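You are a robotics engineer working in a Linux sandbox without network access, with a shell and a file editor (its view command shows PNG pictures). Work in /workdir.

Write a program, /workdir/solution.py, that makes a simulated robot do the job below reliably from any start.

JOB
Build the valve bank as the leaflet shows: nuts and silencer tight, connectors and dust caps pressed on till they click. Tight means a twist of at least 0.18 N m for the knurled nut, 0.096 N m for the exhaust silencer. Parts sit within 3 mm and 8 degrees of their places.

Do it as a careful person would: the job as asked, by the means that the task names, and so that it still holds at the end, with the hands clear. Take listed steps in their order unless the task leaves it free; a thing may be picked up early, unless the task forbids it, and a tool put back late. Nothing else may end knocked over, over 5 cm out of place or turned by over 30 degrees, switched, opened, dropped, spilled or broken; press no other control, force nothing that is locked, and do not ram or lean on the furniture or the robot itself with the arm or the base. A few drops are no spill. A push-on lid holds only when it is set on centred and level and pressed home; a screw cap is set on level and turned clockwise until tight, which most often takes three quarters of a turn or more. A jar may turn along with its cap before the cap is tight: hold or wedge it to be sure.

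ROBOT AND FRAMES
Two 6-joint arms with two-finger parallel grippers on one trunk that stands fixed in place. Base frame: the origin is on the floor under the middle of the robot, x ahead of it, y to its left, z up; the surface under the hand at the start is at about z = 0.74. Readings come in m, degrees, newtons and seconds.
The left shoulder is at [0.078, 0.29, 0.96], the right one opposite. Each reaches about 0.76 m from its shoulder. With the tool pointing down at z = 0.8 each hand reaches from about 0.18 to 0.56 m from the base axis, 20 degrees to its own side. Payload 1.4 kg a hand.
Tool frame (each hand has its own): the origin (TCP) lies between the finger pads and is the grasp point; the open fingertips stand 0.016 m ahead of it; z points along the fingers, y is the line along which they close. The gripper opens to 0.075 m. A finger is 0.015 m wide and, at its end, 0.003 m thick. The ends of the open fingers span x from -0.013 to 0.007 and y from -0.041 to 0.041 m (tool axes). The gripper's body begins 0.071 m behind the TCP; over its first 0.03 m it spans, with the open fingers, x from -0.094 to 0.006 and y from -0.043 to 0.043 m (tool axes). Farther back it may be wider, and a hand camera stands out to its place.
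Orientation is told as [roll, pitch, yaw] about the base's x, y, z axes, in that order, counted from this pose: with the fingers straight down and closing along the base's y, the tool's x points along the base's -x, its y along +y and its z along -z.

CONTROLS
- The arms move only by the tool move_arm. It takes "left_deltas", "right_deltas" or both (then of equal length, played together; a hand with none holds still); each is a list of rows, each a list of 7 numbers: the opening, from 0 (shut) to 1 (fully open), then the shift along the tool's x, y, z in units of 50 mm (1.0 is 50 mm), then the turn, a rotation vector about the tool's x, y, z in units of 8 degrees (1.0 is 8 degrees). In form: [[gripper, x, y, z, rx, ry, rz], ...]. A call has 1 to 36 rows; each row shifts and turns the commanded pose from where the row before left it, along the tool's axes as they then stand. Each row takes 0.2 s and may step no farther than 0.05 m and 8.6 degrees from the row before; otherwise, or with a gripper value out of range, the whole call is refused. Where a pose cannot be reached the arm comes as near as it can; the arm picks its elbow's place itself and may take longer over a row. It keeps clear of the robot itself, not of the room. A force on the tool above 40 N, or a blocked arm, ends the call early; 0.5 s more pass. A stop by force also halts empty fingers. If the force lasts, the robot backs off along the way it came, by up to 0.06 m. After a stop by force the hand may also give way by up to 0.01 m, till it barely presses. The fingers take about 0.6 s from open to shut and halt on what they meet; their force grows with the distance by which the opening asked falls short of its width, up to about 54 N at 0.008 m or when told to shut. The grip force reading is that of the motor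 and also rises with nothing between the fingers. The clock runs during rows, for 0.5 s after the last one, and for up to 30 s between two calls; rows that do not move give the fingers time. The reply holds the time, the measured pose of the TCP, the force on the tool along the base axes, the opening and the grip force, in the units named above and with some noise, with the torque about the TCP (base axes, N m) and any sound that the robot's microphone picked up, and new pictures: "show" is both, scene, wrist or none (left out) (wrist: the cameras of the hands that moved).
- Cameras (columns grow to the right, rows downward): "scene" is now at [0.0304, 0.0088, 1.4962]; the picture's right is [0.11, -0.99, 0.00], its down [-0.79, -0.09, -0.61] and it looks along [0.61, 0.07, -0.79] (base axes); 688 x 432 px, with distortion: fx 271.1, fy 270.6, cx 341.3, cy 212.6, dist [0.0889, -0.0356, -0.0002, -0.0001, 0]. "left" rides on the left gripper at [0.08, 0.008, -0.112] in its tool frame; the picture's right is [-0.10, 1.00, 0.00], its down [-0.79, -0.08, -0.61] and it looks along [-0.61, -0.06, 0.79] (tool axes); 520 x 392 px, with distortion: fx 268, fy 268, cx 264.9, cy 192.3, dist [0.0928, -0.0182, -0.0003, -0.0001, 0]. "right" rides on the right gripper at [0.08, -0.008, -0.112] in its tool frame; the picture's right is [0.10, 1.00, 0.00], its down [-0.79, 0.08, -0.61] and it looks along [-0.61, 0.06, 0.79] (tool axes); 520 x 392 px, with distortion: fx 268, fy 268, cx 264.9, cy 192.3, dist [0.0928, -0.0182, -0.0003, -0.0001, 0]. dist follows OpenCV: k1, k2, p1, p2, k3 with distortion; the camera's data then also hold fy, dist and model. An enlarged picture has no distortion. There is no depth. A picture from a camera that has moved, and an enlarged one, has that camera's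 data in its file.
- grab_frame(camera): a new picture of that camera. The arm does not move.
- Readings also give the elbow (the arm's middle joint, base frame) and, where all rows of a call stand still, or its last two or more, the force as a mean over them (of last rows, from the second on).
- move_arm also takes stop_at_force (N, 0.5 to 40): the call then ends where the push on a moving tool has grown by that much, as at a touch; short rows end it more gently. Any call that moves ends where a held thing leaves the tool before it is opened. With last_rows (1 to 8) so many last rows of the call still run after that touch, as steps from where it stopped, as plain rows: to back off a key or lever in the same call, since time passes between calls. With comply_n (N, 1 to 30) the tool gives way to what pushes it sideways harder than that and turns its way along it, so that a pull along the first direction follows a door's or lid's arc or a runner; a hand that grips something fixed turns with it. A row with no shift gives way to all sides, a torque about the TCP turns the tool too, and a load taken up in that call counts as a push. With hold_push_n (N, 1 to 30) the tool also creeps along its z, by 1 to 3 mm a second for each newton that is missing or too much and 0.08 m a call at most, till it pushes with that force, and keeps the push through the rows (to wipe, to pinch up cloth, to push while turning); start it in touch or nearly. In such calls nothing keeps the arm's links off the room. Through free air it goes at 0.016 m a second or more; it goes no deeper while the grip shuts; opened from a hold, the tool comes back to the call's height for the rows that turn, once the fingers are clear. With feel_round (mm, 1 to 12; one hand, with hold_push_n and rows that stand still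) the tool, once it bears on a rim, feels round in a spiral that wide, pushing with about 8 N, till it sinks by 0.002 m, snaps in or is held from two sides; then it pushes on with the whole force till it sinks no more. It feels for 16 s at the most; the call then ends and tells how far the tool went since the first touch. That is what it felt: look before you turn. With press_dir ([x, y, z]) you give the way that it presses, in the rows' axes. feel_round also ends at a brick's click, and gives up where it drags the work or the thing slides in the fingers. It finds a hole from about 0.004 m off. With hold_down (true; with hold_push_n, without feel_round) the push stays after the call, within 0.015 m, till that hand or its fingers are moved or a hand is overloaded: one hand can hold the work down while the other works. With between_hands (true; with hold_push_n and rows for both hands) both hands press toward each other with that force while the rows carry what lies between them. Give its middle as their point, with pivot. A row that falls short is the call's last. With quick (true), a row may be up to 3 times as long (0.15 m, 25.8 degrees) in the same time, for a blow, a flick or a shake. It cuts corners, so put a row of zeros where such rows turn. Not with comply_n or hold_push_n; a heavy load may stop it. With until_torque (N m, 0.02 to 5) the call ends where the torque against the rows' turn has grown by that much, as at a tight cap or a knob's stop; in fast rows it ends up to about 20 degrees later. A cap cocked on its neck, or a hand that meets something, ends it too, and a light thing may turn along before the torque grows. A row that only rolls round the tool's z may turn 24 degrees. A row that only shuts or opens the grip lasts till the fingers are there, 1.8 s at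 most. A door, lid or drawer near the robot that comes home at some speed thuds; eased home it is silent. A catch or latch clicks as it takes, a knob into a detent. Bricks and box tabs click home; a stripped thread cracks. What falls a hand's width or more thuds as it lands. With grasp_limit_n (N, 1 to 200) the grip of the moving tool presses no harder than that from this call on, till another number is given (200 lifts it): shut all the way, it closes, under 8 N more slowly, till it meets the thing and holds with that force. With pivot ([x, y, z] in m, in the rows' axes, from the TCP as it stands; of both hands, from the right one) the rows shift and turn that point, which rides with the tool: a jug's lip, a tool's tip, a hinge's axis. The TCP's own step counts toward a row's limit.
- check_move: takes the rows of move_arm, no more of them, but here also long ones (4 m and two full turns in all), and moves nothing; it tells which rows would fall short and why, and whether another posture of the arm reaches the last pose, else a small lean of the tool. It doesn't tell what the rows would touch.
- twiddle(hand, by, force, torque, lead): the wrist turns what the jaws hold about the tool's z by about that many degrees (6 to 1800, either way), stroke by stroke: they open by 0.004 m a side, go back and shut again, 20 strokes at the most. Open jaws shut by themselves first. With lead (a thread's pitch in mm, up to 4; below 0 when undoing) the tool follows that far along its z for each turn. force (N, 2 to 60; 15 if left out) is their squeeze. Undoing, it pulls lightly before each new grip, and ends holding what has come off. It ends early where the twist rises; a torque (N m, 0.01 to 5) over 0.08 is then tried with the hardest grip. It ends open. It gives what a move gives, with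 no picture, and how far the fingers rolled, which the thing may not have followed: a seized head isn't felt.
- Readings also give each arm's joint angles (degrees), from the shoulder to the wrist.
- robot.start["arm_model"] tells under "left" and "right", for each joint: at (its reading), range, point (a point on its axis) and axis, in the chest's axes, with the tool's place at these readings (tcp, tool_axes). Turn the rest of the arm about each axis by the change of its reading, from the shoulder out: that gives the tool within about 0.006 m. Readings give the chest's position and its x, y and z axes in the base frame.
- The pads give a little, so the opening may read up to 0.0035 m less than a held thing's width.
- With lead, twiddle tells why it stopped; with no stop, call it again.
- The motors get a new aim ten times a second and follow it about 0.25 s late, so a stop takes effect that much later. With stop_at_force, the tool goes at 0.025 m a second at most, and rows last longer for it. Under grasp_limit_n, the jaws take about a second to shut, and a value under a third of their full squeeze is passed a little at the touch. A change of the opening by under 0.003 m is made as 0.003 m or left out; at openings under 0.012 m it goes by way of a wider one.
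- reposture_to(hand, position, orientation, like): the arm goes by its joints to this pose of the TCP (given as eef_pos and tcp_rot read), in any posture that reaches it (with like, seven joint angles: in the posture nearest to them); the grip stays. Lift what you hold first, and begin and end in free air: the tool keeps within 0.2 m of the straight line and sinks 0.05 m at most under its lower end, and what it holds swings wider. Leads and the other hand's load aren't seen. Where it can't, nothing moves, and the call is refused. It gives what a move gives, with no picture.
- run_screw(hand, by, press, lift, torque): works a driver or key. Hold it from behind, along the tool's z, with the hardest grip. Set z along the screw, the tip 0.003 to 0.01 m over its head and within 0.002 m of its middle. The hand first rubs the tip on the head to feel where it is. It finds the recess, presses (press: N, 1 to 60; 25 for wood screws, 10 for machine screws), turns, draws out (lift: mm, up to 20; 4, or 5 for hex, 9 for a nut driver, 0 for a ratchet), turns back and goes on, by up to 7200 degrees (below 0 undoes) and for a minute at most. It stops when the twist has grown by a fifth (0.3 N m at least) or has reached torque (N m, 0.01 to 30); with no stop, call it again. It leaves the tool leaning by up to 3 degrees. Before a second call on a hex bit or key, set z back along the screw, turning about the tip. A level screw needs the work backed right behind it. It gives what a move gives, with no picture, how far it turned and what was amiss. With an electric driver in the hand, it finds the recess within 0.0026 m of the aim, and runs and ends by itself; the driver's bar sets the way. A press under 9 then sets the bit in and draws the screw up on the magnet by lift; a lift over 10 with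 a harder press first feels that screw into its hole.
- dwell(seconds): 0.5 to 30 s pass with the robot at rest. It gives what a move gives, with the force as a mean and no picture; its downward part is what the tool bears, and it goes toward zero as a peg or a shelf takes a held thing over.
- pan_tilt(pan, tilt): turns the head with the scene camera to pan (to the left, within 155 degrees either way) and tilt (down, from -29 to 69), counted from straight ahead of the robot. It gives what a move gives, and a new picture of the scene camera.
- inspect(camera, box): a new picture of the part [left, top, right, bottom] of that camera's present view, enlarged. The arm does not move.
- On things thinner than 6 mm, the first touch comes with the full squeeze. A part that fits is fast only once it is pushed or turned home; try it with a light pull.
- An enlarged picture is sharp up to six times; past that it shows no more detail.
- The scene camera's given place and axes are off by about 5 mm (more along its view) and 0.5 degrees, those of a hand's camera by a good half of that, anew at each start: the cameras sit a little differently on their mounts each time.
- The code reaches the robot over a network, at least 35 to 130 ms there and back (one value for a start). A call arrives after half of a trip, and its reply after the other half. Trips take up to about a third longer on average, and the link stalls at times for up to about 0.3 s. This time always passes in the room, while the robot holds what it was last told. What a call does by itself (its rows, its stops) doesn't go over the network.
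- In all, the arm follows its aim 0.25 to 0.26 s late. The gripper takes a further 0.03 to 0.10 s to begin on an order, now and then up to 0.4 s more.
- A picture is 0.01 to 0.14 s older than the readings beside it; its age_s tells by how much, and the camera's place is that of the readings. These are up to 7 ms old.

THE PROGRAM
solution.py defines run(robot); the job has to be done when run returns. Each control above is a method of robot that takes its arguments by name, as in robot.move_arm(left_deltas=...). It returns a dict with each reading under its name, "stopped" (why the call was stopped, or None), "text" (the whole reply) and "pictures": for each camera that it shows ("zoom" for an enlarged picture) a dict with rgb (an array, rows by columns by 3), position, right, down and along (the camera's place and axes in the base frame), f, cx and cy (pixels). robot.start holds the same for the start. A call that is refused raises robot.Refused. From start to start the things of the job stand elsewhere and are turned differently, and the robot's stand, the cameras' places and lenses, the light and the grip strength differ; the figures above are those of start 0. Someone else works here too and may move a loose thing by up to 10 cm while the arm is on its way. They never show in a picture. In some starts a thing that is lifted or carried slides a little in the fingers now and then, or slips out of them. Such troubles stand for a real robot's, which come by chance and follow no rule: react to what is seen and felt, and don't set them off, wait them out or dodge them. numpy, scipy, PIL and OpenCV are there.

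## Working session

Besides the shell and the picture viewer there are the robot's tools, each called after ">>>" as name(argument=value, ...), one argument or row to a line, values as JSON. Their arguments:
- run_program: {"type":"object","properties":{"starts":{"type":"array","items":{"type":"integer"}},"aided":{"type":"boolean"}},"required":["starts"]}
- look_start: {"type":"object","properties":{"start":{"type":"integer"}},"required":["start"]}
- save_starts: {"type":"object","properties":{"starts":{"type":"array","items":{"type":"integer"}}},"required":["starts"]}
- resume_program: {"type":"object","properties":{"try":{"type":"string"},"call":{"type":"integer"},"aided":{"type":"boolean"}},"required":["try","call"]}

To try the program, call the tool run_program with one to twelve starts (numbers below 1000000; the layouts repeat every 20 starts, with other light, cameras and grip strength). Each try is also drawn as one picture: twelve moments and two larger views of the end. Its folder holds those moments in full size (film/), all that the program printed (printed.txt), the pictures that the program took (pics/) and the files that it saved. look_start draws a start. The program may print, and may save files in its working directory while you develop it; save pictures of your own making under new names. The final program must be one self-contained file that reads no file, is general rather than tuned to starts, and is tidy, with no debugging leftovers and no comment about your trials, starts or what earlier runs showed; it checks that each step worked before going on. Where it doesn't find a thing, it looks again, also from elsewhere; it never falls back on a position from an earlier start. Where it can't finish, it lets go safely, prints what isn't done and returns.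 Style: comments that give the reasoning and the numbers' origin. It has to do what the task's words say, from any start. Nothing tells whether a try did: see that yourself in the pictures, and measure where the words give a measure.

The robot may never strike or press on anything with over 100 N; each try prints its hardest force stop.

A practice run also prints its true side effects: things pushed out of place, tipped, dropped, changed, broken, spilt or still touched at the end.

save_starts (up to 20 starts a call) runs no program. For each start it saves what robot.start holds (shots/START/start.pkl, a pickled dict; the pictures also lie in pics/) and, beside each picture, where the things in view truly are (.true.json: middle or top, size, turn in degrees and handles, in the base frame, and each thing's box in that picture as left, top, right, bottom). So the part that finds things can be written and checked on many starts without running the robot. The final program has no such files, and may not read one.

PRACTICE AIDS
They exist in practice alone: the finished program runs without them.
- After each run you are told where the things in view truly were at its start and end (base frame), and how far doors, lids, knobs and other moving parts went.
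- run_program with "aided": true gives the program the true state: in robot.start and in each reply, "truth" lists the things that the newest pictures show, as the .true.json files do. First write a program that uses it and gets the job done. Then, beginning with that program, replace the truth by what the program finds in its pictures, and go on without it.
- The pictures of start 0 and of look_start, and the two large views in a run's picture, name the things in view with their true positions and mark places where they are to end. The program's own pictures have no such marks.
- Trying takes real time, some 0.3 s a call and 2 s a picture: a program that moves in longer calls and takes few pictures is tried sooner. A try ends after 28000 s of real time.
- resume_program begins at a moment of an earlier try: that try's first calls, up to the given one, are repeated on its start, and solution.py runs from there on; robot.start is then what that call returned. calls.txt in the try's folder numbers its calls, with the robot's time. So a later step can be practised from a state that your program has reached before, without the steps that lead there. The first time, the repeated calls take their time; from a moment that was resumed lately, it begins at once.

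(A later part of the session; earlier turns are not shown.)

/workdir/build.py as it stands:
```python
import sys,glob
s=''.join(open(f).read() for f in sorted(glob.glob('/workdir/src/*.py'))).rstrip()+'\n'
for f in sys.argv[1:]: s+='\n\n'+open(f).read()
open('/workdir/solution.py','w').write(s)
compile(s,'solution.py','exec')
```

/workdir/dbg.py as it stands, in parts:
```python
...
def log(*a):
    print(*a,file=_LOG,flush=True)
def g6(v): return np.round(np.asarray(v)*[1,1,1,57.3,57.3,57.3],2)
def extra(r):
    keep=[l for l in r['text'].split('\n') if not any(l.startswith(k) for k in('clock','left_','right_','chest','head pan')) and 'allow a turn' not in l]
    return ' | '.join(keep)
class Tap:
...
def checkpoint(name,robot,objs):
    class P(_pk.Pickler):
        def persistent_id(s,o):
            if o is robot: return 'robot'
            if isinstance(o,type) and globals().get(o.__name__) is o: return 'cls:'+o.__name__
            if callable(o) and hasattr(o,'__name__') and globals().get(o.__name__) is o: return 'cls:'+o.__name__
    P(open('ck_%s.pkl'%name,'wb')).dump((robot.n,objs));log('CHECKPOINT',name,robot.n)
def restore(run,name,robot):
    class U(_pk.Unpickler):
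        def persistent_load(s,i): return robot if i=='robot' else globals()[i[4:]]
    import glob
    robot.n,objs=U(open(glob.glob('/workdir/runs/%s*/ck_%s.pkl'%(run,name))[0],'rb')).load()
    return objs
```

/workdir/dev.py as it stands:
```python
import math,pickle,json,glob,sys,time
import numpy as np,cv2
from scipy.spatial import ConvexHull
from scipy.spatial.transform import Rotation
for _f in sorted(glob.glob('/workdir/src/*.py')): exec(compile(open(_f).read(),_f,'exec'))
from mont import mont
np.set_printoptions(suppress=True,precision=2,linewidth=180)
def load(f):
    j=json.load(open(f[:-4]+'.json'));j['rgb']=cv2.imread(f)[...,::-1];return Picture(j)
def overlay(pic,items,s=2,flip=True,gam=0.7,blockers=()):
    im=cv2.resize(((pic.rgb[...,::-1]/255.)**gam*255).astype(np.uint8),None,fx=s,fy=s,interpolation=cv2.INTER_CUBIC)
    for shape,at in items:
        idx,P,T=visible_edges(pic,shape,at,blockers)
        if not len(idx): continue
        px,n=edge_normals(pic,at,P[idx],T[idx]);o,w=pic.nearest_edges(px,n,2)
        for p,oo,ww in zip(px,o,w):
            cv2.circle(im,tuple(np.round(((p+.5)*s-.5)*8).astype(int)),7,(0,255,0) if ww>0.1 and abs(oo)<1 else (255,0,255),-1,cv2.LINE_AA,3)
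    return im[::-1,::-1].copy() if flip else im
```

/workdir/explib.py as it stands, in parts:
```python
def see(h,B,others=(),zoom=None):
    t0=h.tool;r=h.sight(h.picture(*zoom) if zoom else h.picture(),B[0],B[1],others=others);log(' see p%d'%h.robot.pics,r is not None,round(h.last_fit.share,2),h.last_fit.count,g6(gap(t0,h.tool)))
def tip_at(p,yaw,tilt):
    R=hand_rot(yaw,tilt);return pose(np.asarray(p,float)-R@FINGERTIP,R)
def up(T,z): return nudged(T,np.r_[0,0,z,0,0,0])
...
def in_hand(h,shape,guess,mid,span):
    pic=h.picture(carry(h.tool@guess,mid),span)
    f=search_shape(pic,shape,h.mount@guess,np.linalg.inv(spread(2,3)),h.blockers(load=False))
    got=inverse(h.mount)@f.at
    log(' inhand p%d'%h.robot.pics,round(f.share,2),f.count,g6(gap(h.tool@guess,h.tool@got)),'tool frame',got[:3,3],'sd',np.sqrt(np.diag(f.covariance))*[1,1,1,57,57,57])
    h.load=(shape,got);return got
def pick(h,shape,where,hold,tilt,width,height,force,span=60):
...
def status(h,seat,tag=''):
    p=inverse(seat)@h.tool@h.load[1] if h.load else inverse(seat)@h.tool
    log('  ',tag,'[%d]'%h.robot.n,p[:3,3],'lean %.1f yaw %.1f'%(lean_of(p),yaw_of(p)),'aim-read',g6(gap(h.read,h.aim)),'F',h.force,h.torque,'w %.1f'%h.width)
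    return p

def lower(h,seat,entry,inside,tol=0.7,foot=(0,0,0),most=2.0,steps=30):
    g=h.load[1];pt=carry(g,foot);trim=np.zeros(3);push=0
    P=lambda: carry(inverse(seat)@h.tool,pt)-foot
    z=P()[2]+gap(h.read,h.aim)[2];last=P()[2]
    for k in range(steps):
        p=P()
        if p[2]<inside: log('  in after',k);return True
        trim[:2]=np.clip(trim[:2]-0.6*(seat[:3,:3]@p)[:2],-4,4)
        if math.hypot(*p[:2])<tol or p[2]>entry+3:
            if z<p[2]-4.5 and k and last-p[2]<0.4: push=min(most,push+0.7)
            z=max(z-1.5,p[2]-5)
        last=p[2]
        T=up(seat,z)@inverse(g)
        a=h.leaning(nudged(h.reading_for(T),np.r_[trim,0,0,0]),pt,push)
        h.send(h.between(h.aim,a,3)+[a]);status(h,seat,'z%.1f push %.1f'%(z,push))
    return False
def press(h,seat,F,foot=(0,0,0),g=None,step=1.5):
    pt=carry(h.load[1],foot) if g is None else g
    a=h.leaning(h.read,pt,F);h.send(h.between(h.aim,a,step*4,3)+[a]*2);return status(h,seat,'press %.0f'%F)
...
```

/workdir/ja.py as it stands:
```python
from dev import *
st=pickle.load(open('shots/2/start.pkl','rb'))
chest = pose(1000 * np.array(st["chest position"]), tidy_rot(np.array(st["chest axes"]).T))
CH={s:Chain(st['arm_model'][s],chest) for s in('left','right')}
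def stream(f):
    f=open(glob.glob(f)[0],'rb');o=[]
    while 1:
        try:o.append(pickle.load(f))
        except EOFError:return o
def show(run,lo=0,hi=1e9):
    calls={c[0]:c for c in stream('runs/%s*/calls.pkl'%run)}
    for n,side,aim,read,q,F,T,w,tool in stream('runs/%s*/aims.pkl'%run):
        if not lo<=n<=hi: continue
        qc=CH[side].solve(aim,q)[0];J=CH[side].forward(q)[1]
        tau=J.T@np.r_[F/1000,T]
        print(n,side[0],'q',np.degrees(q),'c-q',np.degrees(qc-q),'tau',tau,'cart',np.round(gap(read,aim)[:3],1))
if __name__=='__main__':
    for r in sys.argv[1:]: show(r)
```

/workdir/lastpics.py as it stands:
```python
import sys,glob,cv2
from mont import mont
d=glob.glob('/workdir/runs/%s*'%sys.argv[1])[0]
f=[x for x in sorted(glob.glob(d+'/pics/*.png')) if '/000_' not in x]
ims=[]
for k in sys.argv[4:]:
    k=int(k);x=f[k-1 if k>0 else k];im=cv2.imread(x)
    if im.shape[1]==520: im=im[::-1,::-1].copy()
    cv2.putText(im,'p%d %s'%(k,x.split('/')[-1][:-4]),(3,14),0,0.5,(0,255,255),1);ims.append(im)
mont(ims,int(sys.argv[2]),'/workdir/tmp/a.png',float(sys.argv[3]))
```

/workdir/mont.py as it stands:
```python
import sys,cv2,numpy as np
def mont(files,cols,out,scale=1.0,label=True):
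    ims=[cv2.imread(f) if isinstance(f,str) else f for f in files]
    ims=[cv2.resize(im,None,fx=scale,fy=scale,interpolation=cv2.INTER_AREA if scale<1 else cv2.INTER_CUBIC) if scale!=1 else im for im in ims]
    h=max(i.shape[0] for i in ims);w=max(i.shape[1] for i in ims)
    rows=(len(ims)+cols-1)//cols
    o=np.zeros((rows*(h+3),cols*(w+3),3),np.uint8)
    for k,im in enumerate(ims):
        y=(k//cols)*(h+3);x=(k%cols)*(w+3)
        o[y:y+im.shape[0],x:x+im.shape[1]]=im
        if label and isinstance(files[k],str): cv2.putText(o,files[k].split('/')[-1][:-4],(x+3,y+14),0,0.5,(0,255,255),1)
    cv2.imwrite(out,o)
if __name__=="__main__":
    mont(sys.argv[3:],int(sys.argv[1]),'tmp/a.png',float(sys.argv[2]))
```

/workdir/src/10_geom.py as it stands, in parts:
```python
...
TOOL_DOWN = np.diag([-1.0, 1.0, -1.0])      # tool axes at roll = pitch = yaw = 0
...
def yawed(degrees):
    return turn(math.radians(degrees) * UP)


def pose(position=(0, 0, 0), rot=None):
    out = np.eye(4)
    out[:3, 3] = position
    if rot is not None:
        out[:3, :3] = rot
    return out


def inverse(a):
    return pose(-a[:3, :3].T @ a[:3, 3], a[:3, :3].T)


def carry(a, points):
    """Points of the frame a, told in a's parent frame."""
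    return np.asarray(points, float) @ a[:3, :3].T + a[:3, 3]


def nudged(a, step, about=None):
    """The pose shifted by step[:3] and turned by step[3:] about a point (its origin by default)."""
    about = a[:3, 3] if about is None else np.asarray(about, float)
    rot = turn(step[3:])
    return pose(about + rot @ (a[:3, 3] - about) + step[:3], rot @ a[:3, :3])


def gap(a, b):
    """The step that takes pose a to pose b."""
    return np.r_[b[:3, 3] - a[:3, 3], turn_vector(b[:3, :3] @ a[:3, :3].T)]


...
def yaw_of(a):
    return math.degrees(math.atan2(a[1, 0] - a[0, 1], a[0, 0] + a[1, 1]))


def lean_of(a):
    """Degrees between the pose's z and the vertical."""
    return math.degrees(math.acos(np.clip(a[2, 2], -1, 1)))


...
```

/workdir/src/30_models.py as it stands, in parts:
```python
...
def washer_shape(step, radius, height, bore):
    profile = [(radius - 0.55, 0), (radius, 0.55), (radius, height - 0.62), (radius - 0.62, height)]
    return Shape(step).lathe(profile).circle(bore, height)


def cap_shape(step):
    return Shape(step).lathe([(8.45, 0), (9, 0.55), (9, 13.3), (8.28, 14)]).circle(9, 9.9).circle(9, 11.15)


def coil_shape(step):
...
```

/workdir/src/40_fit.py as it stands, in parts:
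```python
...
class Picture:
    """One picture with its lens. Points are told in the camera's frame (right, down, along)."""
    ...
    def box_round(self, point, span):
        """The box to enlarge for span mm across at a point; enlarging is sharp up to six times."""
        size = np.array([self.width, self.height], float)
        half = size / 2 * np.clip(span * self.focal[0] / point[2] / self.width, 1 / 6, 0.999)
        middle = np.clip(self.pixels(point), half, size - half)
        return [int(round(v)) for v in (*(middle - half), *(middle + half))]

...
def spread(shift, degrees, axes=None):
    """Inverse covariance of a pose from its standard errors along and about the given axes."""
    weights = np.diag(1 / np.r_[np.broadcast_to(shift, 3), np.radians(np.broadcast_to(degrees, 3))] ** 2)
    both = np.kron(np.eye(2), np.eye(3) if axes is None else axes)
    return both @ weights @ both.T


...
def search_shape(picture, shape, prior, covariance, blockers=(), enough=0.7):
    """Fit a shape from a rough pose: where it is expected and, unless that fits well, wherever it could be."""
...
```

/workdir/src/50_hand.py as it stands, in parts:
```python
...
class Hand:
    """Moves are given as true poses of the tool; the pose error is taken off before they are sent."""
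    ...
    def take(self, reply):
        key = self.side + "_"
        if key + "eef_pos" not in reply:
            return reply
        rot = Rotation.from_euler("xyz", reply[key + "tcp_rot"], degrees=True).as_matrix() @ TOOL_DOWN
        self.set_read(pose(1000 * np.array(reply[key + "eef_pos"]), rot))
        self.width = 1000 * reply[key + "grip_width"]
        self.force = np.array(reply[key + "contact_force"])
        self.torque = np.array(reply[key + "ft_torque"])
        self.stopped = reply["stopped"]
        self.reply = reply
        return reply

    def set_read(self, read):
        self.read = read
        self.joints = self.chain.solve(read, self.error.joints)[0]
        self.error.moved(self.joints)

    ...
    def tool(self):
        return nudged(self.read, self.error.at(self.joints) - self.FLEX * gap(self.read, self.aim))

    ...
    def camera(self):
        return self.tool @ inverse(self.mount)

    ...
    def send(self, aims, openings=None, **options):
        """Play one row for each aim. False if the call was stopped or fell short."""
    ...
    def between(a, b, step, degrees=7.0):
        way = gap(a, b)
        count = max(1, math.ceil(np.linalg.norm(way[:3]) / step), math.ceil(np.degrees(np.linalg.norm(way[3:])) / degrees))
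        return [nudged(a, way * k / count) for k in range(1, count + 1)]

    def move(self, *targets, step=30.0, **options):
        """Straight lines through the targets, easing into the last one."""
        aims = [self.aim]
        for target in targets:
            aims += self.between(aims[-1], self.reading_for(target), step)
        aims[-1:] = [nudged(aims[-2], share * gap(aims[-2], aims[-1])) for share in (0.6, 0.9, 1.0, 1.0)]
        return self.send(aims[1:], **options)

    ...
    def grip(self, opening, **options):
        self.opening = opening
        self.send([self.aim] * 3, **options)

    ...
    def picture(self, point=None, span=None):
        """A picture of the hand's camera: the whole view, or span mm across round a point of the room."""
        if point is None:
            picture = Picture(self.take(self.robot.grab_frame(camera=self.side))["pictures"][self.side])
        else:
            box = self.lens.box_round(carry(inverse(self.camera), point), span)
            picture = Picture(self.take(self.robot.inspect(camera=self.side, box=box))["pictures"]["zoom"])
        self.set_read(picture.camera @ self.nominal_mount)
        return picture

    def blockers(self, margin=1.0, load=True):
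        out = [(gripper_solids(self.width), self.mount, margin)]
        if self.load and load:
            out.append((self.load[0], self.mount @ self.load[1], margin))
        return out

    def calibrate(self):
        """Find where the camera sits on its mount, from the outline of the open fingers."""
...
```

```bash
cd /workdir; python3 - <<'E'
s=open('/workdir/src/50_hand.py').read()
s=s.replace('''        self.stopped = reply["stopped"]
''','''        self.stopped = reply["stopped"]
        self.rest = None
''')
s=s.replace('''        self.set_read(picture.camera @ self.nominal_mount)
        return picture
''','''        # A picture comes without readings, but the camera's place in it tells how the arm has crept on.
        if self.rest is None:
            self.rest = inverse(picture.camera) @ self.read
        self.set_read(picture.camera @ self.rest)
        return picture
''')
open('/workdir/src/50_hand.py','w').write(s)
s=open('/workdir/explib.py').read()
s+='''
def via(h,side):
    return pose(tip_at([400,200*side,885],0,0)[:3,3],h.tool[:3,:3])
def release(h,width,rise=40):
    h.send(h.between(h.aim,h.read,6,4)+[h.read]) if np.linalg.norm(gap(h.aim,h.read)[:3])>6 else 0
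    h.load=None;h.grip(width);h.move(up(h.tool,8),up(h.tool,rise),step=10)
def check(h,B,sh,seat,mid,others=(),dz=3):
    see(h,B,others);pic=h.picture(carry(seat,(0,0,mid)),80);back=inverse(h.camera)
    f=search_shape(pic,sh,back@seat,np.linalg.inv(spread((0.6,0.6,dz),(2,2,5),back[:3,:3])),h.blockers()+[(o,back@a,0.5) for o,a in others])
    p=inverse(seat)@h.camera@f.at;log('CHECK p%d'%h.robot.pics,round(f.share,2),f.count,p[:3,3],'lean %.1f yaw %.1f'%(lean_of(p),yaw_of(p)));return p
def bring(h,B,seat,entry,mid,side,others=(),clear=90):
    sh,g=h.load;T=lambda z: up(seat,z)@inverse(h.load[1]);top=clear-(seat[2,3]-774)
    h.move(via(h,side),T(max(top,entry+12)),T(entry+12));see(h,B,others);h.move(T(entry+5));see(h,B,others);in_hand(h,sh,g,(0,0,mid),60 if mid<15 else 90)
'''
s=s.replace("h.send(h.between(h.aim,a,3)+[a]);status(h,seat,'z%.1f push %.1f'%(z,push))","h.send(h.between(h.aim,a,3)+[a]);log('    z%.1f push %.1f'%(z,push),P(),h.force)")
open('/workdir/explib.py','w').write(s)
E
cat > exp8.py <<'E'
def run(robot):
    global ALL
    robot=Tap(robot);ALL=R,L,B=restore('009','a',robot);W=B[1];R.rest=L.rest=None
    h=R;sh=cap_shape(0.6)
    pick(h,sh,pose([464,-258,748],yawed(10)),(-1.5,0,3),25,18,14,20)
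    seat=W@pose([-37,72,5],yawed(30));bring(h,B,seat,9,7,-1,clear=40)
    lower(h,seat,9,6.5,steps=14);in_hand(h,sh,h.load[1],(0,0,7),60)
    for F in (3,6,10,14,18,22,26):
        press(h,seat,F)
        if 'click' in extra(h.reply): break
    in_hand(h,sh,h.load[1],(0,0,7),60);press(h,seat,1);release(h,30,25);check(h,B,sh,seat,7)
    h.move(via(h,-1),tip_at([430,-300,900],0,25))
    checkpoint('cap',robot,ALL)
    h=L;sh=washer_shape(0.6,14,9,5.3)
    pick(h,sh,pose([422,230,748],yawed(-10)),(-1.5,0,2),25,28,9,20)
    seat=W@pose([0,72,0],yawed(-15));bring(h,B,seat,71,5,1)
    lower(h,seat,71,66,steps=14);T=lambda z: up(seat,z)@inverse(h.load[1])
    for z in (55,45,30,14): h.move(T(z),step=5);status(h,seat,z)
    release(h,34,70);check(h,B,sh,seat,5)
    checkpoint('spacer',robot,ALL)
    sh=coil_shape(1.0);h.move(via(h,1))
    pick(h,sh,pose([576,353,748],yawed(-8)),(4,0,22),28,36,42,25,span=90)
    seat=W@pose([0,72,9]);bring(h,B,seat,62,21,1)
    lower(h,seat,62,57,steps=14);T=lambda z: up(seat,z)@inverse(h.load[1])
    for z in (46,30,14,6,0,-4): h.move(T(z),step=5);status(h,seat,z)
    release(h,46,50);check(h,B,sh,seat,25)
    O=[(sh,seat)]
    checkpoint('coil',robot,ALL)
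    sh=washer_shape(0.6,12.5,8,5.3);h.move(via(h,1))
    pick(h,sh,pose([482,221,748],yawed(-10)),(-1.5,0,2),25,25,8,10)
    seat=W@pose([0,72,51],yawed(-15));bring(h,B,seat,20,4,1,O)
    lower(h,seat,20,15,steps=14);T=lambda z: up(seat,z)@inverse(h.load[1])
    for z in (8,2,-3): h.move(T(z),step=5);status(h,seat,z)
    release(h,32,30);check(h,B,sh,seat,4,O);O.append((sh,seat))
    h.move(via(h,1),tip_at([420,320,900],0,20))
    checkpoint('ring',robot,ALL)
    h=R;sh=washer_shape(0.6,13,13,4.3)
    pick(h,sh,pose([522,-244,748],yawed(10)),(-1.5,0,2.5),40,26,13,20)
    seat=W@pose([0,72,59],yawed(60));bring(h,B,seat,12,6,-1,O)
    checkpoint('nut0',robot,ALL)
    lower(h,seat,12,3,steps=16);in_hand(h,sh,h.load[1],(0,0,7),60);see(h,B,O);status(h,seat)
    checkpoint('nut',robot,ALL)
E
python3 build.py dbg.py explib.py exp8.py
```

```text
(no output)
```

>>> resume_program(
  try="009_start2",
  call=18,
)

```text
start 2: the program ran to its end; ended at 291 s after 206 calls; force stops 0; side effects: bank nut0 is still touched; picture: runs/017_start2/film.png
truly, at the start (base frame, m): steel spacer middle [0.442, 0.372, 0.752], turned -98.0 degrees; seal ring middle [0.502, 0.364, 0.752], turned -98.0 degrees; solenoid coil middle [0.593, 0.351, 0.77], turned -98.0 degrees; steel spacer middle [0.432, 0.301, 0.752], turned -98.0 degrees; seal ring middle [0.492, 0.292, 0.752], turned -98.0 degrees; solenoid coil middle [0.583, 0.28, 0.77], turned -98.0 degrees; steel spacer middle [0.422, 0.23, 0.752], turned -98.0 degrees; seal ring middle [0.482, 0.221, 0.752], turned -98.0 degrees; solenoid coil middle [0.573, 0.208, 0.77], turned -98.0 degrees; knurled nut middle [0.52, -0.246, 0.754], turned -77.0 degrees; valve connector middle [0.585, -0.231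, 0.763], turned -77.0 degrees; dust cap middle [0.462, -0.26, 0.755], turned -77.0 degrees; knurled nut middle [0.537, -0.316, 0.754], turned -77.0 degrees; valve connector middle [0.602, -0.301, 0.763], turned -77.0 degrees; dust cap middle [0.479, -0.33, 0.755], turned -77.0 degrees; knurled nut middle [0.553, -0.386, 0.754], turned -77.0 degrees
truly, at the end (base frame, m): steel spacer middle [0.443, 0.372, 0.752], turned -98.0 degrees; seal ring middle [0.502, 0.364, 0.752], turned -98.0 degrees; solenoid coil middle [0.512, 0.062, 0.8], turned -88.0 degrees; steel spacer middle [0.432, 0.301, 0.752], turned -98.0 degrees; seal ring middle [0.492, 0.292, 0.752], turned -98.0 degrees; solenoid coil middle [0.583, 0.28, 0.77], turned -98.0 degrees; steel spacer middle [0.444, 0.251, 0.752], turned -99.0 degrees; seal ring middle [0.495, 0.062, 0.824], turned -93.0 degrees; solenoid coil middle [0.573, 0.208, 0.77], turned -98.0 degrees; knurled nut middle [0.495, 0.062, 0.851], turned -24.0 degrees; valve connector middle [0.585, -0.231, 0.763], turned -77.0 degrees; dust cap middle [0.458, 0.062, 0.79], turned -59.0 degrees; valve connector middle [0.602, -0.301, 0.763], turned -77.0 degrees; valve connector middle [0.618, -0.371, 0.763], turned -77.0 degrees; exhaust silencer middle [0.666, -0.285, 0.768], turned -77.0 degrees; kitting board middle [0.527, 0.288, 0.744], turned -98.0 degrees
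```

```bash
cd /workdir; sed 's/tool frame.*//; s/aim-read \[[^]]*\]//' runs/017*/log.txt | tr -s ' ' | cut -c1-170
```

```text
 part p1 0.94 392 [-9.75 -1.42 -0.46 -0.02 -0.01 3.18]
 part p2 0.96 388 [ 0.18 0.13 -0.01 -0.01 -0. -0.13]
 settle 1 [-0.48 0.07 -0.01]
 width 17.2 17.1 [-0.8 -0.5 0.8]
 width 17.2 [-0.1 0.2 -0.9]
 inhand p3 0.98 247 [-0.2 -0.04 0.4 -0.11 0.06 0. ] 
 see p4 True 0.89 613 [ 0.75 -0.23 -1.85 -0.21 -0.04 0.02]
 see p5 True 0.89 621 [ 0.26 -0.16 -0.06 -0.01 -0.04 -0.04]
 inhand p6 0.98 247 [ 0.01 0.03 -0.01 0.08 -0.01 0. ] 
 z15.2 push 0.0 [ 0.28 -0.44 17.68] [0.3 0.3 1. ]
 z13.7 push 0.0 [-1.85 -0.87 14.66] [ 1.9 1.2 -0.6]
 z12.2 push 0.0 [-0.41 -0.39 14.85] [-2. -2.3 0.2]
 z10.7 push 0.0 [-0.71 -0.54 13.61] [ 1.3 -0.1 -0.1]
 z9.2 push 0.0 [-0.1 -0.16 13.29] [-1.7 -2.5 -0.3]
 z8.3 push 0.0 [-0.15 -0.09 11.24] [-1.7 -2.3 0. ]
 z6.8 push 0.0 [ 0.55 0.24 11.34] [-0.8 -1. 0. ]
 z6.3 push 0.7 [0.06 1.03 8.6 ] [1.3 1.5 1.3]
 z6.3 push 0.7 [0.07 1.21 8.06] [ 0. -0.2 0.8]
 z6.3 push 0.7 [-0.35 1.24 7.64] [-1.3 -0.5 0.7]
 z6.3 push 0.7 [-0.37 1.31 7.75] [-0.4 1.2 0.5]
 z6.3 push 0.7 [-0.24 0.53 7.64] [-0.3 0.4 0.4]
 z4.8 push 0.7 [-0.1 0.61 7.35] [0.4 0.1 1.3]
 z3.3 push 0.7 [-0.24 0.4 6.08] [ 0.1 -0.1 0.9]
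 inhand p7 0.97 246 [ 0.11 0.07 -0.08 -0.01 -0.03 -0. ] 
 press 3 [48] [-0.1 0.97 1.49] lean 0.3 yaw 0.5 F [-1.1 -1.4 0.8] [ 0.03 -0.07 0.01] w 17.2
 press 6 [49] [0.67 1.57 1.95] lean 0.5 yaw 0.5 F [-0.2 -0.9 4.9] [ 0.01 0.02 -0.03] w 17.2
 press 10 [50] [1.46 2.2 2.31] lean 0.7 yaw 0.6 F [-0.8 0.3 8.9] [-0.04 -0.02 -0.01] w 17.2
 press 14 [51] [1.73 2.41 2.25] lean 0.7 yaw 0.7 F [-0.3 0.5 12.3] [-0.02 0. -0.02] w 17.2
 [52] heard: snap
 press 18 [52] [ 2.43 2.86 -0.03] lean 1.0 yaw 0.7 F [ 0.6 2.2 15.9] [-0.03 -0.02 0.01] w 17.2
 press 22 [53] [ 1.83 2.75 -3.79] lean 1.0 yaw 0.7 F [ 0.7 1.2 19.7] [ 0.14 -0.28 -0.01] w 17.2
 press 26 [54] [ 2.54 2.96 -4.55] lean 1.2 yaw 0.7 F [-0.8 0.6 25. ] [ 0.24 -0.47 -0.1 ] w 17.2
 inhand p8 0.96 226 [ 0.3 0.12 4.54 -0.03 -0.05 -0. ] 
 press 1 [56] [-0.08 0.63 -0.47] lean 0.7 yaw 0.4 F [-4.2 -3.4 2.8] [ 0.37 -0.77 -0.16] w 17.2
 see p9 True 0.81 662 [ 0.17 0.36 0.28 0.02 -0.04 0.03]
CHECK p10 0.94 391 [0.22 0.07 0.14] lean 0.2 yaw -2.2
CHECKPOINT cap 62
 part p11 0.19 484 None
 part p12 0.14 402 None
 settle 12 [-3.71 -0.21 -3.75]
 width 0.0 19.8 [-2.7 2.7 9.9]
 width 0.0 [-0.1 -0.2 -0.8]
 inhand p13 0.22 472 [-5.79 -2.22 -8.44 3.03 0.96 0.03] 
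 see p14 True 0.79 920 [-0.79 -0.24 0.03 -0.01 0. -0.15]
 see p15 True 0.78 907 [ 0.29 0.54 0.05 -0.01 -0.03 0.01]
 inhand p16 0.06 404 [ 1.96 -8.59 9.19 2.17 -3.1 0.02] 
 z85.3 push 0.0 [-0.55 1.6 85.73] [ 8.2 -4.7 0.1]
 z83.8 push 0.0 [-1.34 1.6 84.77] [ 0.7 -1.1 -0.1]
 z82.3 push 0.0 [-1.34 1.4 84.9 ] [-0.2 -0.5 0.2]
 z80.8 push 0.0 [-1.21 1.02 84.17] [-2.3 0.4 -0.3]
 z79.3 push 0.0 [-1.15 1.01 81.66] [-2.4 1.1 0.7]
 z77.8 push 0.0 [-0.04 0.7 81.52] [-1.3 -0.3 0.8]
 z76.5 push 0.0 [ 0.9 0.54 80.68] [-0.1 0.8 0.9]
 z75.7 push 0.0 [ 1.4 0.23 80.58] [-1. 0.8 0.9]
 z75.6 push 0.7 [-0.98 0.12 76.15] [-1.7 0.5 0.4]
 z74.1 push 0.7 [-1.55 0.18 74.41] [-1.7 0.9 0.1]
 z72.6 push 0.7 [-1.75 0.14 72.44] [-2.2 1.5 0.1]
 z72.6 push 0.7 [-1.29 0.3 71.34] [-2.2 1.1 -0.3]
 z72.6 push 0.7 [-1.32 0.36 71.36] [-3. 1.3 1.1]
 z72.6 push 0.7 [ 1.39 -0.26 70.62] [-2.9 2.6 -0.3]
 55 [102] [ 1.29 0.18 58.63] lean 0.3 yaw 0.2 F [ 0.6 -0.9 0.6] [0.02 0.01 0.03] w 0.0
 45 [103] [ 1.55 -0.07 50.48] lean 0.3 yaw 0.0 F [-0.3 -0.5 0.3] [0.03 0.03 0.03] w 0.0
 30 [104] [ 2.65 -0.24 35.82] lean 0.4 yaw 0.1 F [0.8 0.2 0.7] [0.05 0.04 0.02] w 0.0
 14 [105] [ 2.41 -0.28 19.95] lean 0.4 yaw 0.1 F [0.2 0.1 0.6] [-0.02 0.05 0. ] w 0.0
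 see p17 True 0.76 944 [ 0.27 2.01 0.23 -0.07 0.03 0.13]
CHECK p18 0.17 460 [1.8 7.31 7.22] lean 7.0 yaw -0.4
CHECKPOINT spacer 109
 part p19 0.89 708 [-4.69 1.32 -0.6 0.08 0.02 0.09]
 part p20 0.86 579 [ 0.5 0.18 -0.09 0.06 -0.06 0.08]
 settle 3 [-0.59 -0.35 0.02]
 width 35.7 22.3 [-2.7 -1.5 0.1]
 width 35.7 [ 3.7 0.4 -3. ]
 inhand p21 0.84 505 [ 0.31 0.37 0.6 0.07 -0.07 0.01] 
 see p22 True 0.73 754 [-0.3 0.11 0.22 -0.06 -0.05 0.05]
 see p23 True 0.66 753 [-0.26 -0.04 -0.03 -0.02 -0.06 -0.02]
 inhand p24 0.83 517 [ 0.02 -0.02 -0.01 -0.03 0.01 0.01] 
 z65.2 push 0.0 [-3.25 1.3 62.03] [-2.9 2. -1.8]
 z65.2 push 0.0 [-1.04 0.01 61.75] [-2.3 2.4 -1. ]
 z65.2 push 0.0 [-0.93 0.01 61.86] [-2.4 1.4 -1.1]
 z65.2 push 0.0 [-0.93 0.01 61.86] [-3.2 2.3 -2.7]
 z65.2 push 0.0 [-0.93 -0.09 61.86] [-2.9 2.1 -0.9]
 z65.2 push 0.0 [-0.93 -0.1 61.86] [-2. 2.3 -1. ]
 z65.2 push 0.0 [-0.93 -0.1 61.86] [-2.4 1.4 -1. ]
 z65.2 push 0.0 [-0.82 -0.12 61.86] [-2.1 2. -1.2]
 z65.2 push 0.0 [-0.82 -0.12 61.86] [-2.7 1.4 -1.5]
 z65.2 push 0.0 [-0.82 -0.13 61.86] [-1.9 1.6 -2.4]
 z65.2 push 0.0 [-0.82 -0.14 61.86] [-2.2 1.2 -1.8]
 z65.2 push 0.0 [-0.82 -0.24 61.86] [-2.9 1.7 -1.8]
 z65.2 push 0.0 [-0.72 0.04 61.75] [-1.1 0.4 0.2]
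 z65.2 push 0.0 [-0.83 0.05 61.75] [-1. -0.2 -0.7]
 46 [141] [-0.2 -0.26 50.31] lean 0.2 yaw -0.2 F [ 5.7 -2.1 3.2] [-0.01 0.13 0.01] w 35.7
 30 [142] [ 1.24 0.42 29.37] lean 0.4 yaw -0.1 F [ 3.7 -1.4 -1.6] [ 0.04 0.09 -0.01] w 35.7
 14 [143] [ 1.59 0.69 14.81] lean 0.5 yaw -0.1 F [1.2 0. 0.5] [0.09 0.08 0.01] w 35.7
 6 [144] [1.57 0.38 6.85] lean 0.4 yaw -0.0 F [ 0.6 -0.1 -1.1] [ 0.08 0.04 -0.03] w 35.7
 0 [145] [1.77 0.4 1.8 ] lean 0.6 yaw 0.0 F [ 1.8 -0.4 0. ] [0.07 0.13 0. ] w 35.7
 -4 [146] [ 1.62 0.1 -1.95] lean 0.5 yaw -0.0 F [ 0.6 -0.4 -1.1] [ 0.05 0.12 -0.03] w 35.7
 see p25 True 0.68 717 [-1.05 -0.44 0.27 -0.04 0.04 -0.09]
CHECK p26 0.81 592 [ 1.01 -0.02 -9.59] lean 0.4 yaw 1.7
CHECKPOINT coil 150
 part p27 0.94 435 [-7.27 0.42 -0.36 0.02 -0.02 -4.94]
 part p28 0.94 426 [ 0.4 0.38 0.02 0.02 -0.01 -3.05]
 settle 7 [ 0.12 -0.13 0.48]
 width 23.900000000000002 6.2 [-0.1 0. -0.3]
 width 23.900000000000002 [-0.3 0. -0.7]
 inhand p29 0.97 316 [ 0.98 -0.39 -0.55 -0.34 0.09 0. ] 
 see p30 True 0.68 986 [-0.49 0.1 -0.47 -0.06 0. -0.06]
 see p31 True 0.68 968 [-0.1 0.02 -0.09 -0.02 -0.01 -0.03]
 inhand p32 0.98 316 [ 0.03 -0. -0.02 0.03 -0.02 0. ] 
 z23.7 push 0.0 [ 0.46 0.19 27.33] [0.4 0.7 0.1]
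 z22.3 push 0.0 [-0.16 0.13 25.3 ] [ 0.7 -0.6 1.2]
 z20.8 push 0.0 [ 0.06 -0.27 24.47] [0.4 0.3 1.2]
 z19.5 push 0.0 [ 0.67 -0.05 23.55] [ 0.2 -0.3 0.4]
 z18.6 push 0.0 [ 0.32 -0.26 21.99] [ 0.4 -0.7 1.8]
 z17.1 push 0.0 [-1.28 0.27 18.77] [0.5 1. 1.3]
 z17.1 push 0.0 [-1.29 0.16 18.32] [-2.5 2.1 0.8]
 z17.1 push 0.0 [-0.43 0.05 17.68] [-2.5 1.7 0. ]
 z15.6 push 0.0 [-0.63 -0.1 17.28] [-2. 1.2 -0.8]
 z14.1 push 0.0 [ 0.08 0.22 15.77] [-1.4 1.3 0.7]
 z12.6 push 0.0 [ 0.65 -0.04 15.3 ] [-1.6 0.9 0.2]
 z11.1 push 0.0 [ 1.4 -0.44 14.53] [-0.6 -0.1 1.3]
 in after 12
 8 [184] [ 0.76 -0.15 10.7 ] lean 0.1 yaw -0.1 F [-0.5 -0.4 0.4] [ 0.01 0.02 -0.02] w 23.9
 2 [185] [ 2.2 -0.32 8.67] lean 0.4 yaw -0.2 F [ 1.2 -0.1 1.9] [-0.02 0.02 -0.04] w 23.9
 -3 [186] [1.36 0.25 1.98] lean 0.5 yaw -0.1 F [-3.1 1.7 1.3] [-0.02 -0.05 0.03] w 23.7
 see p33 True 0.75 995 [-0.47 -0.63 0.2 -0.05 -0.04 -0.07]
CHECK p34 0.2 397 [0.01 0.06 0.06] lean 1.2 yaw 0.0
CHECKPOINT ring 191
 part p35 0.92 441 [-9.53 -1.97 -0.51 -0.01 -0.01 -2.17]
 part p36 0.91 428 [ 0.31 0.14 0.14 -0.01 -0.01 -0.01]
 settle 2 [-0.84 0.3 -0.69]
 width 25.2 16.0 [-0.4 -1.4 0.9]
 width 25.2 [-0.5 -0.7 -0.9]
 inhand p37 0.92 320 [ 0.64 -0.1 0.79 -0.06 -0.28 0. ] 
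 see p38 True 0.57 242 [ 0.07 0.07 0.5 -0.09 -0.08 0.08]
 see p39 True 0.55 271 [ 0.37 -0.18 -0.03 0.01 -0.07 0.02]
 inhand p40 0.94 321 [ 0.04 0.05 -0.03 -0.01 -0.03 0. ] 
CHECKPOINT nut0 206
 z15.6 push 0.0 [-1.07 -1.42 17.9 ] [ 0.1 -0.3 0.7]
 z14.1 push 0.0 [-0.34 0.77 15.54] [ 0.5 0.2 -0.3]
 z12.6 push 0.0 [-0.49 1.6 14.61] [-0.5 -0.8 1.1]
 z12.6 push 0.0 [-0.93 2.32 12.37] [-3.3 -0.6 -0.2]
 z12.6 push 0.0 [-0.1 1.03 12.56] [-0.6 -0.5 -0.2]
 z12.6 push 0.0 [ 0.01 0.99 12.45] [-1.9 -1.9 -0.3]
 z12.6 push 0.0 [-0.27 -0.09 11.91] [-2.2 -0.7 -0.6]
 z11.1 push 0.0 [-0.2 -0.41 11.82] [-2. 0.3 1.2]
 z9.6 push 0.0 [ 0.37 -0.69 11.73] [-0.4 -1.8 0.9]
 z9.6 push 0.0 [ 0.45 -0.77 11.72] [-2.8 -1.4 -0.1]
 z9.6 push 0.0 [ 0.55 -0.94 11.72] [0.9 0.4 0.1]
 z9.6 push 0.0 [ 0.49 -0.97 11.72] [1.2 0.2 1. ]
 z9.6 push 0.0 [0.25 0.26 9.78] [ 0.6 -0.1 0.3]
 z8.1 push 0.0 [-0.1 0.45 8.63] [1.1 0.6 0.2]
 z6.6 push 0.0 [0.05 0.24 8.43] [ 0.6 -0.5 1. ]
 z5.1 push 0.0 [-0.2 0.3 7.6] [-0.4 -0.4 1.4]
 inhand p41 0.95 317 [-0.08 -0.21 -0.09 0.19 -0.37 -0. ] 
 see p42 True 0.6 291 [ 0.17 0.22 0.01 0.03 -0.02 0.03]
 [224] [-0.13 0.22 7.52] lean 0.1 yaw 0.0 F [-0.4 -0.4 1.4] [ 0.01 0.02 -0.01] w 25.0
CHECKPOINT nut 224
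```

```bash
cd /workdir; python3 lastpics.py 017 4 0.65 6 8 10 11 12 21 23 26 32 39 40 41
```

```text
(no output)
```

View /workdir/tmp/a.png

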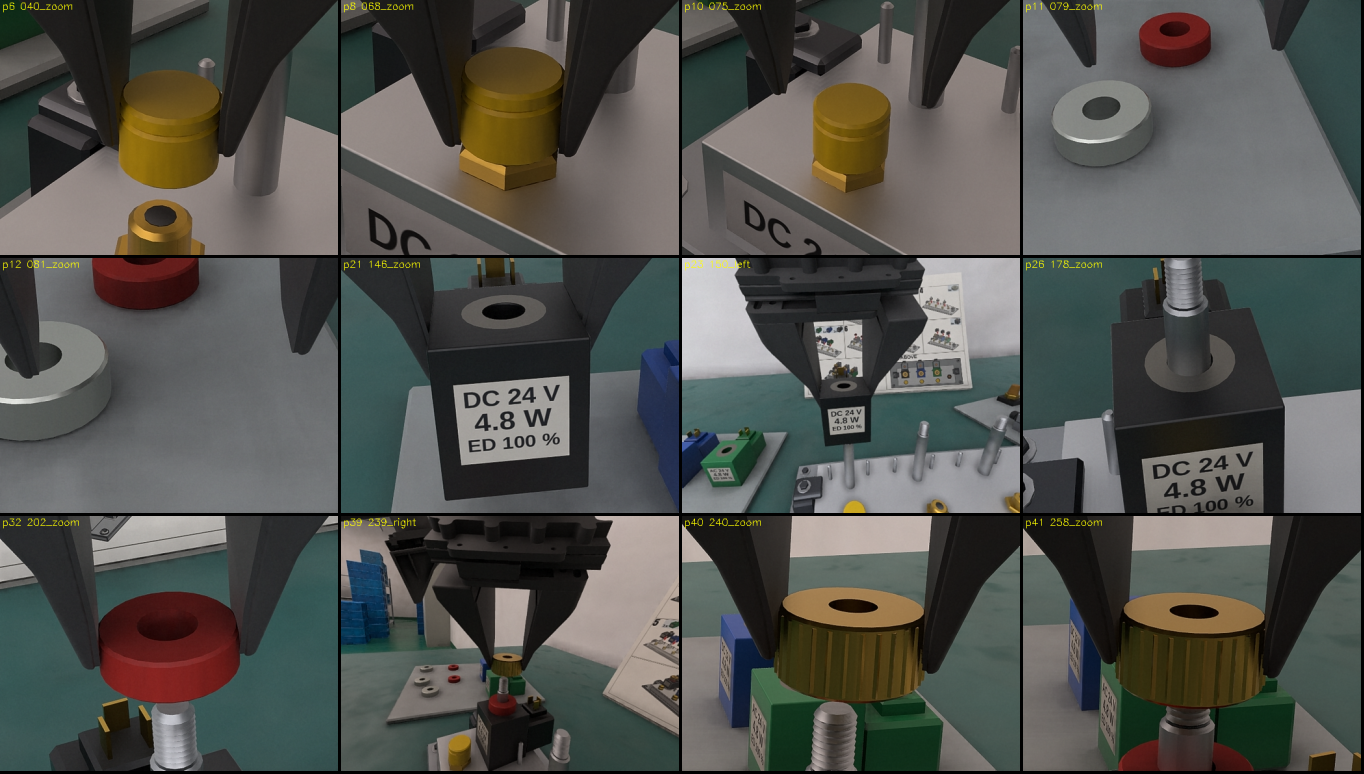

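```bash
cd /workdir
python3 - <<'E'
from ja import *
for k in range(20):
    s=pickle.load(open('shots/%d/start.pkl'%k,'rb'));p=s['pictures']['scene']
    print(k,s['left_eef_pos'],s['right_eef_pos'],s['left_tcp_rot'],s['head pan, tilt'],np.round(p['position'],3),round(p['f']),s['chest position'][2])
c=[c for c in stream('runs/017*/calls.pkl') if c[0]==52][0];print(c[3].keys());print({k:v for k,v in c[3].items() if not k.startswith(('left','right','chest','text'))})
mont(['shots/%d/pics/000_scene.png'%k for k in range(20)],5,'tmp/a.png',0.4,False)
E
```

```text
0 [0.3017, 0.144, 1.0044] [0.2652, -0.4558, 1.0005] [0.2, -0.2, -0.2] [6.6, 52.3] [0.03 0.01 1.5 ] 271 0.9599
1 [0.2564, 0.4658, 1.0027] [0.2669, -0.4582, 1.002] [0.8, -0.1, 0.1] [5.8, 52.0] [0.03 0.01 1.5 ] 293 0.96
2 [0.2551, 0.4742, 1.0033] [0.2701, -0.4533, 1.003] [0.9, -0.1, 0.3] [1.3, 56.3] [0.03 0.   1.49] 348 0.96
3 [0.258, 0.4685, 1.0048] [0.3091, -0.1248, 1.0043] [0.6, -0.2, 0.1] [-3.0, 60.1] [ 0.02 -0.    1.49] 308 0.9598
4 [0.2973, 0.1532, 1.0044] [0.3064, -0.1305, 1.0042] [0.2, -0.2, -0.2] [-3.3, 59.4] [ 0.02 -0.    1.49] 338 0.96
5 [0.2639, 0.4643, 1.0042] [0.2613, -0.4615, 1.0009] [0.8, -0.1, 0.1] [-2.7, 66.3] [ 0.01 -0.    1.48] 311 0.9599
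6 [0.2518, 0.4688, 1.0315] [0.2678, -0.4509, 1.0021] [0.8, -0.1, 0.1] [-3.4, 53.9] [ 0.03 -0.01  1.49] 323 0.9598
7 [0.2611, 0.4604, 1.0022] [0.2632, -0.4658, 1.0033] [0.9, 0.0, 0.1] [-3.6, 63.6] [ 0.02 -0.    1.48] 341 0.96
8 [0.2614, 0.4608, 1.0025] [0.248, -0.1164, 1.0297] [0.9, -0.1, 0.1] [3.2, 61.3] [0.02 0.   1.49] 262 0.96
9 [0.3077, 0.1279, 1.0044] [0.2647, -0.4628, 1.0029] [-0.3, 0.0, -0.2] [-5.9, 60.3] [ 0.02 -0.01  1.49] 283 0.96
10 [0.2579, 0.4675, 1.0032] [0.2645, -0.4562, 1.0027] [0.7, 0.2, 0.1] [4.0, 62.2] [0.02 0.01 1.48] 264 0.9601
11 [0.263, 0.4591, 1.0028] [0.261, -0.4626, 1.0291] [0.8, -0.1, 0.2] [-7.6, 48.4] [ 0.03 -0.01  1.5 ] 315 0.9599
12 [0.2617, 0.466, 1.0033] [0.2655, -0.462, 1.0035] [0.8, 0.0, 0.2] [-4.2, 52.9] [ 0.03 -0.01  1.5 ] 338 0.9599
13 [0.2569, 0.4647, 1.0029] [0.2648, -0.4571, 1.0011] [0.8, 0.0, 0.2] [-4.3, 54.9] [ 0.03 -0.01  1.49] 277 0.9599
14 [0.2596, 0.4612, 1.0032] [0.2618, -0.46, 1.0026] [0.6, 0.0, 0.1] [-18.9, 59.1] [ 0.02 -0.02  1.49] 265 0.9601
15 [0.2525, 0.1078, 1.0293] [0.2619, -0.08, 1.0259] [0.0, -0.4, -0.1] [-4.4, 59.6] [ 0.02 -0.01  1.49] 355 0.9602
16 [0.3034, 0.1371, 1.0049] [0.3081, -0.1292, 1.0042] [-0.3, -0.1, -0.2] [-3.0, 58.3] [ 0.02 -0.    1.49] 323 0.9601
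17 [0.3012, 0.1451, 1.0044] [0.2577, -0.4638, 1.0024] [0.1, -0.2, -0.2] [-6.4, 61.5] [ 0.02 -0.01  1.49] 283 0.9598
18 [0.2566, 0.4715, 1.0032] [0.2668, -0.4534, 1.0026] [0.9, 0.1, 0.1] [4.9, 52.1] [0.03 0.01 1.5 ] 267 0.9601
19 [0.3074, 0.1254, 1.0037] [0.3064, -0.1303, 1.0042] [0.7, 0.9, -0.3] [-5.2, 61.0] [ 0.02 -0.01  1.49] 324 0.9599
dict_keys(['stopped', 'text', 'clock', 'left_eef_pos', 'left_tcp_rot', 'left_contact_force', 'left_mean force', 'left_ft_torque', 'left_grip_width', 'left_grip_force', 'left_joint angles', 'left_elbow', 'right_eef_pos', 'right_tcp_rot', 'right_contact_force', 'right_mean force', 'right_ft_torque', 'right_grip_width', 'right_grip_force', 'right_joint angles', 'right_elbow', "right joints allow a turn about the tool's z of", 'chest position', 'chest axes', 'head pan, tilt', 'heard'])
{'stopped': None, 'clock': 69.6, 'head pan, tilt': [1.3, 56.3], 'heard': 'snap'}
```

View /workdir/tmp/a.png

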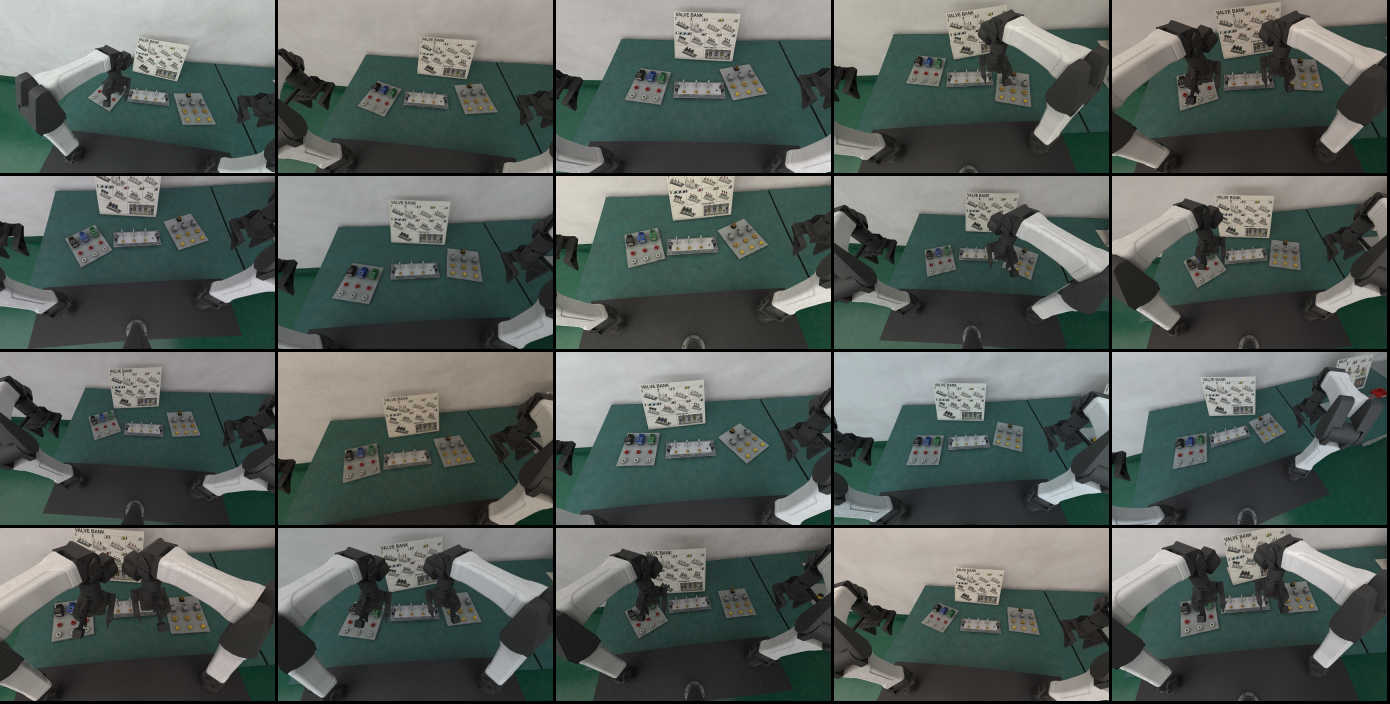

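```bash
cd /workdir; cat > exp9.py <<'E'
def run(robot):
    robot=Tap(robot);H=[Hand(robot,s) for s in('left','right')]
    for h,s in zip(H,(1,-1)):
        h.move(pose([260,460*s,1003],TOOL_DOWN));log(h.side,h.calibrate(),g6(gap(inverse(h.nominal_mount),inverse(h.mount))))
    p=Picture(robot.pan_tilt(pan=0,tilt=56)['pictures']['scene']);back=inverse(p.camera)
    for y in (300,0,-300):
        robot.inspect(camera='scene',box=p.box_round(carry(back,(510,y,760)),500))
    h=H[1];T=tip_at([420,-300,900],10,30);h.move(T);log('before',g6(gap(h.read,h.aim)),h.reply['clock'])
    T=up(T,-3);rpy=Rotation.from_matrix(T[:3,:3]@TOOL_DOWN).as_euler('xyz',degrees=True)
    h.take(robot.reposture_to(hand='right',position=(T[:3,3]/1000).tolist(),orientation=rpy.tolist(),like=h.reply['right_joint angles']));h.aim=T
    log('after',g6(gap(h.read,h.aim)),h.reply['clock'])
    for d in ((20,0,20),(0,0,0),(-20,0,-20),(0,0,0)):
        h.move(nudged(T,np.r_[d,0,0,0]));log('   ',g6(gap(h.read,h.aim)))
E
python3 build.py dbg.py explib.py exp9.py
```

```text
(no output)
```

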